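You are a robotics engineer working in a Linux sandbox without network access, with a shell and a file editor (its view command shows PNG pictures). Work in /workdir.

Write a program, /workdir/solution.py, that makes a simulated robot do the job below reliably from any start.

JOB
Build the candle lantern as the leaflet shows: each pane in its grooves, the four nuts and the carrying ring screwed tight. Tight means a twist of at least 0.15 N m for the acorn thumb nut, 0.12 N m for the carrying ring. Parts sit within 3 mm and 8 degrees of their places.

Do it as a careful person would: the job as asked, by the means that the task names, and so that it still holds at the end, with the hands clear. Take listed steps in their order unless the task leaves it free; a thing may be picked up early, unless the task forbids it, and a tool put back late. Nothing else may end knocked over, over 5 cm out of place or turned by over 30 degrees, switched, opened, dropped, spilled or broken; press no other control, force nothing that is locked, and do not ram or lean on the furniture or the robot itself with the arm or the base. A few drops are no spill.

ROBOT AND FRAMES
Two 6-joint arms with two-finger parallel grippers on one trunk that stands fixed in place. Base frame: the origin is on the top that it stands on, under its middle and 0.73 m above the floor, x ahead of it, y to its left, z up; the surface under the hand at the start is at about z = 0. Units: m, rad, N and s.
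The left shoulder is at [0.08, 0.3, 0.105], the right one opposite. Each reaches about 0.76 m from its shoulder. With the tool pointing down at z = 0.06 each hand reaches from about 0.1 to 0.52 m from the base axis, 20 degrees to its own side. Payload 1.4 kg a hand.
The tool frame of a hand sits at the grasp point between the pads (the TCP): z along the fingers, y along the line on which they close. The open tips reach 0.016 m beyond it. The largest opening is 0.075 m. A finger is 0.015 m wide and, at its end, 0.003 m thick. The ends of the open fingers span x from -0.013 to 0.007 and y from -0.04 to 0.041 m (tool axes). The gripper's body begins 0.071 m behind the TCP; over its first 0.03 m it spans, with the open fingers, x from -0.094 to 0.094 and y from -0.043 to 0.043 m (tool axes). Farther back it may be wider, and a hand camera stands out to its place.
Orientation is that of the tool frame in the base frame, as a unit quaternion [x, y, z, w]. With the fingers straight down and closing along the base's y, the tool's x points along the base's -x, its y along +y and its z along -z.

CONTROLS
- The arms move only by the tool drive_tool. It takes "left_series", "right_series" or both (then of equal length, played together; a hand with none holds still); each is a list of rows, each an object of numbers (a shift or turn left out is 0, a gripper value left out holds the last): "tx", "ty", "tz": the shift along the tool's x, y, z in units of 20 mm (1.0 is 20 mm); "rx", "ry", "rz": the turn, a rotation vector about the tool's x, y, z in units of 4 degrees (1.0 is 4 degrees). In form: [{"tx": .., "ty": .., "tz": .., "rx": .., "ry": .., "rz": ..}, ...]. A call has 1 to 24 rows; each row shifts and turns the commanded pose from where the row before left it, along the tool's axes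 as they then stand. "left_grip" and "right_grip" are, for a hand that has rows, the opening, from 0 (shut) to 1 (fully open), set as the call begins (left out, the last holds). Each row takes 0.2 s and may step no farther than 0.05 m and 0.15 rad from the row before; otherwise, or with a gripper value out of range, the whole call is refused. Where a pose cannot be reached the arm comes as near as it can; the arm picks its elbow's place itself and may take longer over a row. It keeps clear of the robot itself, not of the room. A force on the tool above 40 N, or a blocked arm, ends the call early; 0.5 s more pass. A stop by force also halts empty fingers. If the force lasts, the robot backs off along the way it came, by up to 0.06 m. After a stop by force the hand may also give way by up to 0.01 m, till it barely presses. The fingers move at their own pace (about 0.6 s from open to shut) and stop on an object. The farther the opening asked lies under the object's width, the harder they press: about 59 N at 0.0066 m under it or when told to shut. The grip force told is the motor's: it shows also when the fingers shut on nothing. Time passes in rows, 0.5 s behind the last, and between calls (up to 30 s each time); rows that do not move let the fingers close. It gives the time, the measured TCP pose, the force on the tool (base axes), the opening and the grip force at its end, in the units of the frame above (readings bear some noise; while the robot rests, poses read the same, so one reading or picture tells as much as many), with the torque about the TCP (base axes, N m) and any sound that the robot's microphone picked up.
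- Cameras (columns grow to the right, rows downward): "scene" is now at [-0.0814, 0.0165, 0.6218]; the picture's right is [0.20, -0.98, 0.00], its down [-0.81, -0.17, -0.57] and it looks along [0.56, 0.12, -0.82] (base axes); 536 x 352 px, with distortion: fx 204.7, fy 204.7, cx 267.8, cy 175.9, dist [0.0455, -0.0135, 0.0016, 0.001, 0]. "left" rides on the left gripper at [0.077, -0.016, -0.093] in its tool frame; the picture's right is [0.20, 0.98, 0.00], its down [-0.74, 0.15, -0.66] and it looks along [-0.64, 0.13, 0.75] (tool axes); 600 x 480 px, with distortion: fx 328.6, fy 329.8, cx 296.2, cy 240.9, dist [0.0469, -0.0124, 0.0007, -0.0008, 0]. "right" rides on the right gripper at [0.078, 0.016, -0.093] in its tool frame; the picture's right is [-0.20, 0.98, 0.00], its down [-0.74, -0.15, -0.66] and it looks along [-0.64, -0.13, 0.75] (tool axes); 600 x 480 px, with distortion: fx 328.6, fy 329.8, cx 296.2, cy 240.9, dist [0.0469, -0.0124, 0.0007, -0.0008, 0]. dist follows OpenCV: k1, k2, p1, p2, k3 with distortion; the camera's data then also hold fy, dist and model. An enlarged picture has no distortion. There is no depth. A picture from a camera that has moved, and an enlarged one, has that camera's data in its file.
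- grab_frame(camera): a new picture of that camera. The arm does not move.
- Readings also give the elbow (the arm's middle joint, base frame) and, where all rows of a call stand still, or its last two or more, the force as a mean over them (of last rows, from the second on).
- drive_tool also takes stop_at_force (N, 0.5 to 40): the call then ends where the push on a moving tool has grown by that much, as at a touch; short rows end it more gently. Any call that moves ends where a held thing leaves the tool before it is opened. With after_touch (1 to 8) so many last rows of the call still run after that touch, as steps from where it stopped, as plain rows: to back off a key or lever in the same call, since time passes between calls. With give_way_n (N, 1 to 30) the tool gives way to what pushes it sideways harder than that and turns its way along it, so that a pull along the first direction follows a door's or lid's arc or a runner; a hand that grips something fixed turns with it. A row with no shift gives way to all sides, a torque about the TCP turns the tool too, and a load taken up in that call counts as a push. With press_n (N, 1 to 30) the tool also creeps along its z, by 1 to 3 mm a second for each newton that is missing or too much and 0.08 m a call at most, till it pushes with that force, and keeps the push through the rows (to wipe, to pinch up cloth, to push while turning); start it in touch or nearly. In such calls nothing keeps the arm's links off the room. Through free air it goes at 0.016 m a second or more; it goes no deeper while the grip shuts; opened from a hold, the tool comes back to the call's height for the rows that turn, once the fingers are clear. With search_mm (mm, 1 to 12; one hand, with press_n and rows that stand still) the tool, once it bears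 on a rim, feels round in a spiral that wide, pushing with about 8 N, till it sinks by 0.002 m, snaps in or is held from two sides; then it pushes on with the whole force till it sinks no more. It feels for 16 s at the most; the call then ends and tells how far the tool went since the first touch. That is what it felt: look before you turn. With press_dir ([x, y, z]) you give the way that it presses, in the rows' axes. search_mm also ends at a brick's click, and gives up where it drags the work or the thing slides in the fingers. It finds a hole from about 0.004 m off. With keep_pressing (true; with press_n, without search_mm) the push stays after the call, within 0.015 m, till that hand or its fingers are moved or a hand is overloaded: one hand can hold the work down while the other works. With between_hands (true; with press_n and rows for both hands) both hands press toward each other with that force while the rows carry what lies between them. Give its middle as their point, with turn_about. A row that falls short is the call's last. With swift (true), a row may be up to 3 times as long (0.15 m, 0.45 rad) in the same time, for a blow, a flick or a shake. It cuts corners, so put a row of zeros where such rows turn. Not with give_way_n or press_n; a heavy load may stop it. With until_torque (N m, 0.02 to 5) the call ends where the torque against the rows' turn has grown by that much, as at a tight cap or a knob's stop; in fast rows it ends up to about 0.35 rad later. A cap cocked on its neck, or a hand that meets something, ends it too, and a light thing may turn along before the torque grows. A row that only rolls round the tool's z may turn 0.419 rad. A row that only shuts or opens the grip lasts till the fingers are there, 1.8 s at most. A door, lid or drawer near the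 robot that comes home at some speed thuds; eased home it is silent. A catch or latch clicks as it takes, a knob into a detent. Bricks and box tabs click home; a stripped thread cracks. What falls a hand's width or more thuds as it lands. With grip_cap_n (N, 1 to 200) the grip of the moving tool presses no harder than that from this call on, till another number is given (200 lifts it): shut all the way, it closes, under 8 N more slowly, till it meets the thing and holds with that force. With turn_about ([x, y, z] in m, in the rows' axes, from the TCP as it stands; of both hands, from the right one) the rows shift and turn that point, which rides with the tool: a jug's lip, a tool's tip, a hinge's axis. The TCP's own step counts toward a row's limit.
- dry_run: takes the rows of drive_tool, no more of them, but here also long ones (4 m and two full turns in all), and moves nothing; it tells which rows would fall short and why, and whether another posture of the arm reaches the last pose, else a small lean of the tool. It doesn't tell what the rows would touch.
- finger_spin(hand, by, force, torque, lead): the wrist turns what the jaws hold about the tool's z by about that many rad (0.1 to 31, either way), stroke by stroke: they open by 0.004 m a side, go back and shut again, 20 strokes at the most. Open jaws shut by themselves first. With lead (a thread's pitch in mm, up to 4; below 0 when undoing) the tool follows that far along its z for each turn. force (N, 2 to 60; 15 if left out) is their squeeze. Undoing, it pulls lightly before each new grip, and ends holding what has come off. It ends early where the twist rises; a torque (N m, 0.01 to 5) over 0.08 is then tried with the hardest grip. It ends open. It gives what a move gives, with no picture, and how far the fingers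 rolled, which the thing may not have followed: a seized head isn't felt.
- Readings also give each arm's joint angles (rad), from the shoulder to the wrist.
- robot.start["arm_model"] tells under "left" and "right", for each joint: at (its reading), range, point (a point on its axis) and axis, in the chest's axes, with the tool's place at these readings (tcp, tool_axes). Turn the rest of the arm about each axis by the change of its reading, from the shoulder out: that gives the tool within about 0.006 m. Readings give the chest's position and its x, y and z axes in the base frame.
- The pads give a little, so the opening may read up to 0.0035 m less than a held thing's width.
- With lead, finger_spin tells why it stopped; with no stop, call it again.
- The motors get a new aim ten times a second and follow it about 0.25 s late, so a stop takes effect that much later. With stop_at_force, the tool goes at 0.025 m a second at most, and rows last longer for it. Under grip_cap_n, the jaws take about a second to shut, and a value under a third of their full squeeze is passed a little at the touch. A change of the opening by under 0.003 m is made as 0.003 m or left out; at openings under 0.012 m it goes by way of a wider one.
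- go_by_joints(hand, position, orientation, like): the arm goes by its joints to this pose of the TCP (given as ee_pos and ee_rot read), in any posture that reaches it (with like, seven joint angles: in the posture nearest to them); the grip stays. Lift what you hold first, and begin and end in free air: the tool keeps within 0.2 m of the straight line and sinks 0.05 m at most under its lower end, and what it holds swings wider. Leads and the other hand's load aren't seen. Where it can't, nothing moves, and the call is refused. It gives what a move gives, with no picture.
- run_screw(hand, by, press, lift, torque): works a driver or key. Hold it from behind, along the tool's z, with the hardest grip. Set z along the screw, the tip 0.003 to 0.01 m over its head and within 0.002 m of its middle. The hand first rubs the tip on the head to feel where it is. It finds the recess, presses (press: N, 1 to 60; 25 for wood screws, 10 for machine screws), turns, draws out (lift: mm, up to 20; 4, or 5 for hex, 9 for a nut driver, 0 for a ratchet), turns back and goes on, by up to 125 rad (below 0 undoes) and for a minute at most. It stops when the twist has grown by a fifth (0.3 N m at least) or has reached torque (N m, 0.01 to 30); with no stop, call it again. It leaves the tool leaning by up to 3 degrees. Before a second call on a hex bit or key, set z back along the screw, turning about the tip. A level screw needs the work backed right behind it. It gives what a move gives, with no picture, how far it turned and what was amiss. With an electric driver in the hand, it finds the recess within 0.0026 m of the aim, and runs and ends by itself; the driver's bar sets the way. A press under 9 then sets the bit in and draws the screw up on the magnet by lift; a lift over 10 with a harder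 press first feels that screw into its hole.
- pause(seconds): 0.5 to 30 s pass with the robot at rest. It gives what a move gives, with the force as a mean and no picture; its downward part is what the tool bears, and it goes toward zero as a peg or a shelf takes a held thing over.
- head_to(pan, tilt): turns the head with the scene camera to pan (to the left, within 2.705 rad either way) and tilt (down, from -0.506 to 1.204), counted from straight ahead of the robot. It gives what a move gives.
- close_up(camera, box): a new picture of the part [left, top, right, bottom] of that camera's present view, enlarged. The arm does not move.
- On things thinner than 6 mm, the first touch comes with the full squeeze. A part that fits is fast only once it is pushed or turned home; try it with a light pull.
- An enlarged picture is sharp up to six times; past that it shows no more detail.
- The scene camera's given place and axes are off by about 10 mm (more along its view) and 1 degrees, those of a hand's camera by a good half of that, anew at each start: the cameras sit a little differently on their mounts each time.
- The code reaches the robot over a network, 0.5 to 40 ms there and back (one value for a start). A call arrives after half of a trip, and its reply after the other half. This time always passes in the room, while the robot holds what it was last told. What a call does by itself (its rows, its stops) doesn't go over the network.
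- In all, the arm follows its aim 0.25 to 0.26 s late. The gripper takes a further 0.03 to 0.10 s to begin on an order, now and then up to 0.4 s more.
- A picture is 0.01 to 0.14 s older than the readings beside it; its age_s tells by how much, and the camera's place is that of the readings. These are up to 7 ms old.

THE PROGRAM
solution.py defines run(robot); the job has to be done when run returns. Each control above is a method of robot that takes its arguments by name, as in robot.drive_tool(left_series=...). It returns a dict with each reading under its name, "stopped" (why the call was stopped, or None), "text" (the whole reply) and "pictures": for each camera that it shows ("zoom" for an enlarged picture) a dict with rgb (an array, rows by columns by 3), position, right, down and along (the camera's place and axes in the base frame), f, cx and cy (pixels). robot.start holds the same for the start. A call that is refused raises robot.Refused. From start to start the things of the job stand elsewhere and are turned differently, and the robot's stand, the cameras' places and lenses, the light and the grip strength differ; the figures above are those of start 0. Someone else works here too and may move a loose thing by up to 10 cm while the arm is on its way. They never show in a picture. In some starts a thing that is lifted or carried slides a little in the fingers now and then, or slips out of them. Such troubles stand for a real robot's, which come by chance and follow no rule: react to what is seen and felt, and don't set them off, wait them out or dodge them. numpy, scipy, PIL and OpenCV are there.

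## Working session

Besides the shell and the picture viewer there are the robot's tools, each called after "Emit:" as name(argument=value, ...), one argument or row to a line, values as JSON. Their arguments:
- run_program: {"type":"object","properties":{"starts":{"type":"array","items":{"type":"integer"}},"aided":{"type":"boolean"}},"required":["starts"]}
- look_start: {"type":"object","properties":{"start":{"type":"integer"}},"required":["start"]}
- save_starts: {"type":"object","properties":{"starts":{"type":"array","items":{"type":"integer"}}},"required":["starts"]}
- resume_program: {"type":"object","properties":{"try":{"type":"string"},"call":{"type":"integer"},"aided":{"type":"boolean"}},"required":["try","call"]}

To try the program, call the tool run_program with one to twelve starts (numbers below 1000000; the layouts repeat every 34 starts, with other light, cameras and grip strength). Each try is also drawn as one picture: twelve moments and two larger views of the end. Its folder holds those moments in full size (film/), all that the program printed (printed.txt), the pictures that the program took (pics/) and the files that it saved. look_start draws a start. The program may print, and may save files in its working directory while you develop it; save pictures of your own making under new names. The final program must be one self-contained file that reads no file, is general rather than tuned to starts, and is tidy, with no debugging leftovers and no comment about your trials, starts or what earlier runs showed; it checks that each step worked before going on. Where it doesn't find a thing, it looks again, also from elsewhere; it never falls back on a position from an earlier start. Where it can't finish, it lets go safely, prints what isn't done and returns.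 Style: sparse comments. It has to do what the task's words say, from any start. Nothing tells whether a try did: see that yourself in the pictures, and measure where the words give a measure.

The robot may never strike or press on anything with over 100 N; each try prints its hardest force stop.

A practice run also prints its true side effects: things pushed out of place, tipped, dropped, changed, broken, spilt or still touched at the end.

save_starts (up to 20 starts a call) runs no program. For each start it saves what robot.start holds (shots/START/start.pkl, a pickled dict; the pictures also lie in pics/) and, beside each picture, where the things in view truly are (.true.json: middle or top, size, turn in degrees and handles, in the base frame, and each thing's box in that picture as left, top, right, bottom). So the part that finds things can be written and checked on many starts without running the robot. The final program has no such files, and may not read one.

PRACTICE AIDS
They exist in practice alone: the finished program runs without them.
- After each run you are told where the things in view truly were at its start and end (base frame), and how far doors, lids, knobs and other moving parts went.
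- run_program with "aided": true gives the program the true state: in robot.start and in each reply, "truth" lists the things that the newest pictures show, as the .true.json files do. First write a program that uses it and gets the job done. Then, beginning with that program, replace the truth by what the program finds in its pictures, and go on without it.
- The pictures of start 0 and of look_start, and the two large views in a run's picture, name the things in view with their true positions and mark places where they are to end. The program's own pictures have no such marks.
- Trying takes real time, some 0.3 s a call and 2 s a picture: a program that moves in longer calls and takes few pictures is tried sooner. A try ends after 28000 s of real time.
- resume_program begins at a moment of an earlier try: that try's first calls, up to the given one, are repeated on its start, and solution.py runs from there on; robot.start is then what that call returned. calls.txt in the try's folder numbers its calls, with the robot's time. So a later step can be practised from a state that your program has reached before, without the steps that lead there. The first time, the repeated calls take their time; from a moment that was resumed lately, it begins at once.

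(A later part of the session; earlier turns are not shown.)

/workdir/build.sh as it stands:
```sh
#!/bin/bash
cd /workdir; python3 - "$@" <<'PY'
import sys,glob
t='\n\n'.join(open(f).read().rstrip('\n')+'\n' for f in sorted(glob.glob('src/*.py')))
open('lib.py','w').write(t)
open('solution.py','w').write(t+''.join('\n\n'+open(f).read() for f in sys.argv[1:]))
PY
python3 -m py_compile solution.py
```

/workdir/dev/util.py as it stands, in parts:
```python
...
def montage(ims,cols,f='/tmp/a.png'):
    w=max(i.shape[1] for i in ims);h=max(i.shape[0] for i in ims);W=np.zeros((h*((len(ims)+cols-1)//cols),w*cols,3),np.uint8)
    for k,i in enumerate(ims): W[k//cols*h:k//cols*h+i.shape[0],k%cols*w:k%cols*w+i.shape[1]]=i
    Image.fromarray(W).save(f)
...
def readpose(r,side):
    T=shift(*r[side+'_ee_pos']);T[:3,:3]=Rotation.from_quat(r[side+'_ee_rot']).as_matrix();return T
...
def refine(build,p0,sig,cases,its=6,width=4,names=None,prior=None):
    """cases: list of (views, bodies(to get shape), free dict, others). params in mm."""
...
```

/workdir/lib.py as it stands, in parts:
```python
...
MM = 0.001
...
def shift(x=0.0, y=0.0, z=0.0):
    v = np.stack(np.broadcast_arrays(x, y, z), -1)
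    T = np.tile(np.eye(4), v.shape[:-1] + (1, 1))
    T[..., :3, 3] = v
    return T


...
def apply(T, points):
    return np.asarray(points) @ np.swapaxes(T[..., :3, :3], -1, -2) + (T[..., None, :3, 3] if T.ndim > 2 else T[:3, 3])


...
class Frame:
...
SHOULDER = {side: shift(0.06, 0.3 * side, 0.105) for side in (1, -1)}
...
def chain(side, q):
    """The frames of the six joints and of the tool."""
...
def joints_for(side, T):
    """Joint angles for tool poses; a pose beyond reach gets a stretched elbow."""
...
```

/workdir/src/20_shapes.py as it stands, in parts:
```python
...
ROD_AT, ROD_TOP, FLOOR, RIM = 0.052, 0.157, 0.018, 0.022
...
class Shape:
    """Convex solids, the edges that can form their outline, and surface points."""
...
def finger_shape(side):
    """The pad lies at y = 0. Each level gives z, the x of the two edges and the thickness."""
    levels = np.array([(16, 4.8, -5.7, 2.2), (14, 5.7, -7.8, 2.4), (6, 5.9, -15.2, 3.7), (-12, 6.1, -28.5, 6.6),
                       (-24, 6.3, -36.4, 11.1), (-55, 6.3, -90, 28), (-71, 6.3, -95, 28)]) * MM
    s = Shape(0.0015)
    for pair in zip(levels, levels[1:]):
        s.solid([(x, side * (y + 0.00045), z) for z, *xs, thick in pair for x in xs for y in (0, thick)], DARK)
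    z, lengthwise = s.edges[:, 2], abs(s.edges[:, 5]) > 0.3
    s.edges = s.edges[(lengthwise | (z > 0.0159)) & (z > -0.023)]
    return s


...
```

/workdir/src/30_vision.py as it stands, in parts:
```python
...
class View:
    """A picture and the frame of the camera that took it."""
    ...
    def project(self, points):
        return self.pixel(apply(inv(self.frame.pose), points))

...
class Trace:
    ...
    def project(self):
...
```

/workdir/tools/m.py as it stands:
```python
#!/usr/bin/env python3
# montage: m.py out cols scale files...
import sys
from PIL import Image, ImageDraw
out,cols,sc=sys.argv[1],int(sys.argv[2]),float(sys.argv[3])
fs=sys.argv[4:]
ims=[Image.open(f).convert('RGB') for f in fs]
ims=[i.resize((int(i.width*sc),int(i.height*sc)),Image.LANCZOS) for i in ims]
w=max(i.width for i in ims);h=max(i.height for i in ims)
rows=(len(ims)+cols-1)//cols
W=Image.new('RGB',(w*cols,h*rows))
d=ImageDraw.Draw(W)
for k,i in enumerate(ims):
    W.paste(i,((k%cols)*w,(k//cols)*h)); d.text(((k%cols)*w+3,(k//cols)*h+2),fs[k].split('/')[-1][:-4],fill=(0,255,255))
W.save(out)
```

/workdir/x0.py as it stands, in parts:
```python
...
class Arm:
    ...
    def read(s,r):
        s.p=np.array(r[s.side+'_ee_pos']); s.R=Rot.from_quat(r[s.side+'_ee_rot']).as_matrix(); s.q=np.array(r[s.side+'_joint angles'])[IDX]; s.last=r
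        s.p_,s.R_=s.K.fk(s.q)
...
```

```bash
cd /workdir; python3 - <<'EOF'
s=open('src/20_shapes.py').read()
a=s.index("    levels = np.array([(16");b=s.index("    s = Shape(0.0015)")
s=s[:a]+'''    levels = np.array([(16, 4.8, -5.8, 2.3), (14, 5.7, -7.8, 2.6), (6, 5.9, -15.3, 3.9), (-12, 6.1, -28.6, 6.8),
                       (-24, 6.3, -36.6, 11.4), (-55, 6.3, -90, 28), (-71, 6.3, -95, 28)]) * MM
'''+s[b:].replace("y + 0.00045","y + 0.00033")
open('src/20_shapes.py','w').write(s)
EOF
./build.sh
python3 - <<'EOF'
import json,glob,numpy as np,collections
C=collections.defaultdict(list);nb=[]
for s in range(20):
    T={}
    for f in glob.glob(f'/workdir/shots/{s}/pics/*.true.json'):
        j=json.load(open(f));j=j if isinstance(j,list) else [v for v in j.values() if isinstance(v,list) and v and isinstance(v[0],dict)][0]
        for t in j: T[t['name']+str(t.get('centre'))]=t
    key=('base','socket','candle','post','pane','rack','roof','nut','ring')
    P=[t for t in T.values() if any(k in t['name'] for k in key) and 'centre' in t];O=[t for t in T.values() if t not in P and 'centre' in t]
    for o in O:
        d,n=min((np.hypot(*(np.array(o['centre'])-p['centre'])[:2]),p['name']) for p in P)
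        C[o['name']].append((round(d,2),n[-6:],o['centre'][:2],o['size']))
for k,v in C.items(): v.sort();print(k,len(v),v[:2])
print(sorted(set(t['name'] for t in P)))
EOF
ls runs/011_start6 runs/011_start6/film; python3 tools/m.py /tmp/a.png 2 1.5 shots/3/pics/000_scene.png shots/11/pics/000_scene.png shots/14/pics/000_scene.png shots/17/pics/000_scene.png
```

```text
['acorn thumb nut', 'amber pane', 'candle socket', 'carrying ring', 'grooved corner post', 'lantern base', 'lantern roof', 'wax candle']
runs/011_start6:
calls.txt
film
film.png
pics
printed.txt
solution.py

runs/011_start6/film:
00_0s.png
01_6s.png
02_6s.png
03_10s.png
04_10s.png
05_16s.png
06_16s.png
07_16s.png
08_16s.png
09_19s.png
10_19s.png
11_19s.png
```

View /tmp/a.png

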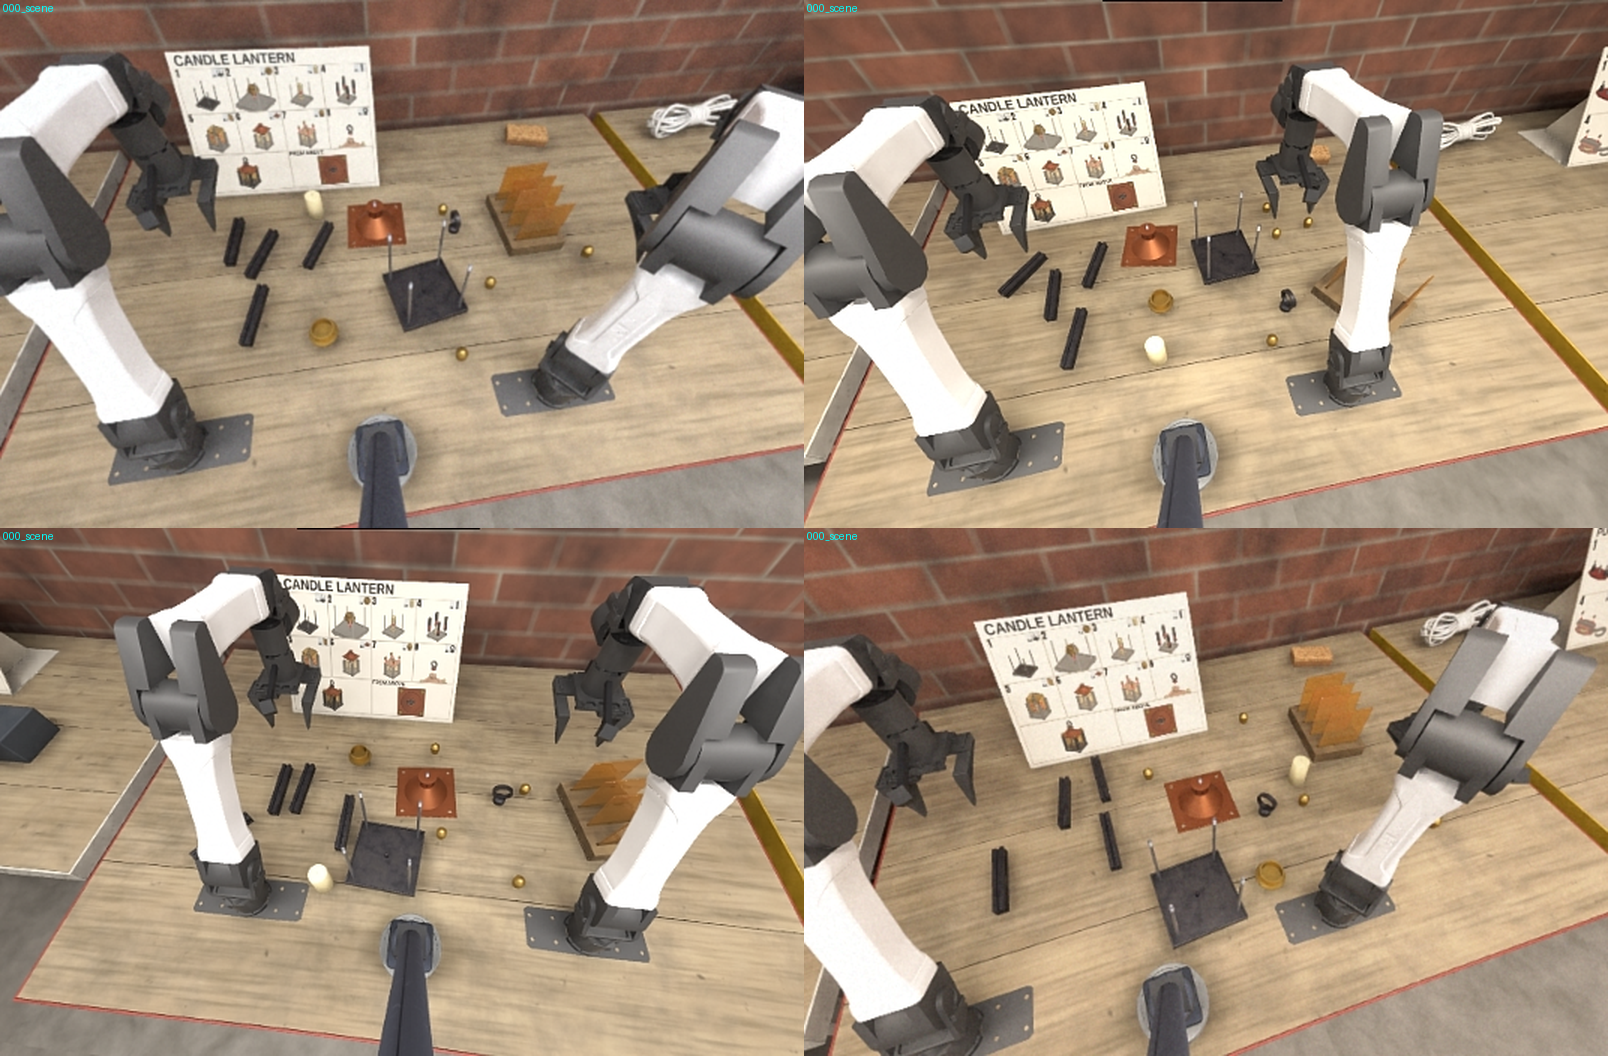

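View /workdir/runs/011_start6/film.png

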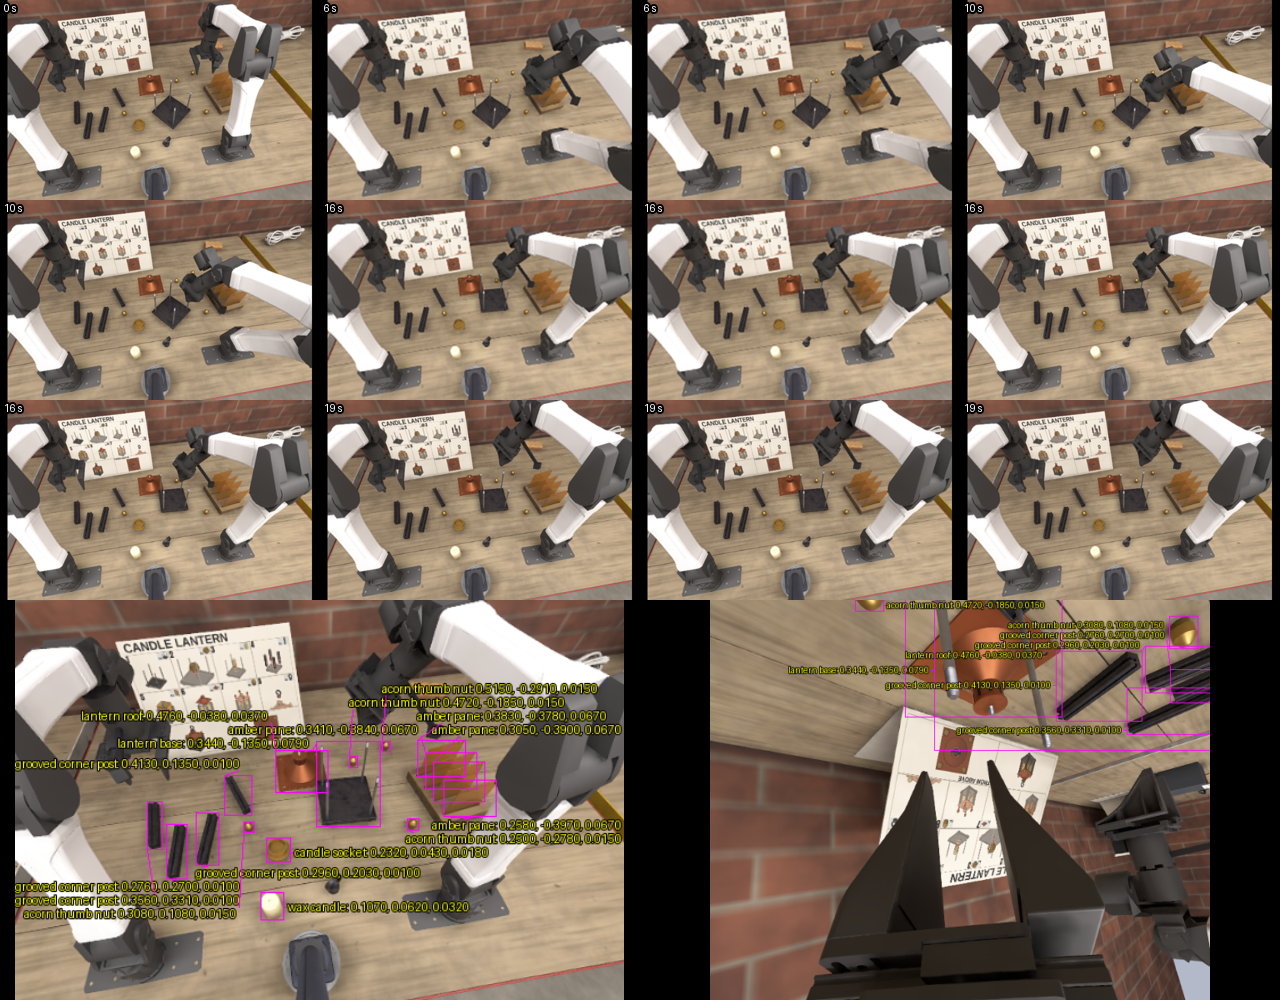

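```bash
cd /workdir/dev; cat > t1.py <<'EOF'
from util import *
L,st=pickle.load(open('/workdir/runs/007_start6/log.pkl','rb'))
for i in(0,1,12,13): print({k:(np.round(v,4).tolist() if hasattr(v,'tolist') else v) for k,v in L[i]['pic'].items() if k!='rgb'},L[i]['pic']['rgb'].shape)
def boxes(v,T,xs,ys,zs,im,sc,col):
    C=np.array(list(itertools.product(xs,ys,zs)))
    for a,b in itertools.combinations(C,2):
        if (a!=b).sum()==1:
            P=apply(T,a+np.linspace(0,1,12)[:,None]*(b-a));cv2.polylines(im,[np.round(v.project(P)*sc).astype(np.int32)],False,col,1)
ims=[]
def draw(pic,qs):
    v=View(pic,None);v.frame=Frame('c',v.told);sc=2;im=cv2.resize(v.rgb,None,fx=sc,fy=sc)
    for sg,q in qs:
        F=chain(sg,q)
        boxes(v,SHOULDER[sg],(-.045,.055),(-.05,.05),(-.105,.04),im,sc,(255,0,0))
        boxes(v,F[1],(-.035,.035),(-.04,.04),(-.035,.3),im,sc,(0,255,0))
        boxes(v,F[2],(-.095,-.025),(-.04,.04),(-.02,.275),im,sc,(0,0,255))
        boxes(v,F[3],(-.035,.06),(-.04,.04),(-.035,.105),im,sc,(255,255,0))
        boxes(v,F[6],(-.074,-.014),(-.03,.03),(-.196,-.09),im,sc,(255,0,255))
    boxes(v,np.eye(4),(-.05,.03),(-.04,.04),(0,.5),im,sc,(0,255,255));ims.append(im)
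for s in(14,3):
    st=pickle.load(open(f'/workdir/shots/{s}/start.pkl','rb'));draw(st['pictures']['scene'],[(sg,joints_for(sg,readpose(st,n))) for n,sg in(('left',1),('right',-1))])
L,st=pickle.load(open('/workdir/runs/008_start6/log.pkl','rb'))
for i in(12,20):
    T=shift(*L[i]['p']);T[:3,:3]=L[i]['R'];print(L[i]['p']);sg=1 if L[i]['p'][1]>0 else -1;draw(L[i]['pic'],[(sg,joints_for(sg,T))])
montage(ims,2)
EOF
python3 t1.py
```

```text
{'position': [0.2183, 0.2356, 0.0487], 'right': [0.793, 0.5939, -0.1361], 'down': [0.1903, -0.0292, 0.9813], 'along': [0.5788, -0.8041, -0.1362], 'f': 328.6, 'cx': 296.2, 'cy': 240.9, 'fy': 329.8, 'dist': [0.0469, -0.0124, 0.0007, -0.0008, 0.0], 'model': 'radial', 'age_s': 0.104} (480, 600, 3)
{'position': [0.2183, 0.2356, 0.0487], 'right': [0.793, 0.5939, -0.1361], 'down': [0.1903, -0.0292, 0.9813], 'along': [0.5788, -0.8041, -0.1362], 'f': 1438.7, 'cx': 302.7, 'cy': 351.8, 'age_s': 0.101} (479, 600, 3)
{'position': [-0.08, -0.0138, 0.6228], 'right': [-0.1704, -0.9854, 0.0], 'down': [-0.8032, 0.1389, -0.5793], 'along': [0.5708, -0.0987, -0.8151], 'f': 260.0, 'cx': 267.8, 'cy': 175.9, 'fy': 259.9, 'dist': [0.0455, -0.0135, 0.0016, 0.001, 0.0], 'model': 'radial', 'age_s': 0.08} (352, 536, 3)
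{'position': [-0.08, -0.0138, 0.6228], 'right': [-0.1704, -0.9854, 0.0], 'down': [-0.8032, 0.1389, -0.5793], 'along': [0.5708, -0.0987, -0.8151], 'f': 919.1, 'cx': 536.2, 'cy': 445.4, 'age_s': 0.076} (351, 536, 3)
[ 0.2  -0.05  0.33]
[ 0.2  -0.05  0.33]
```

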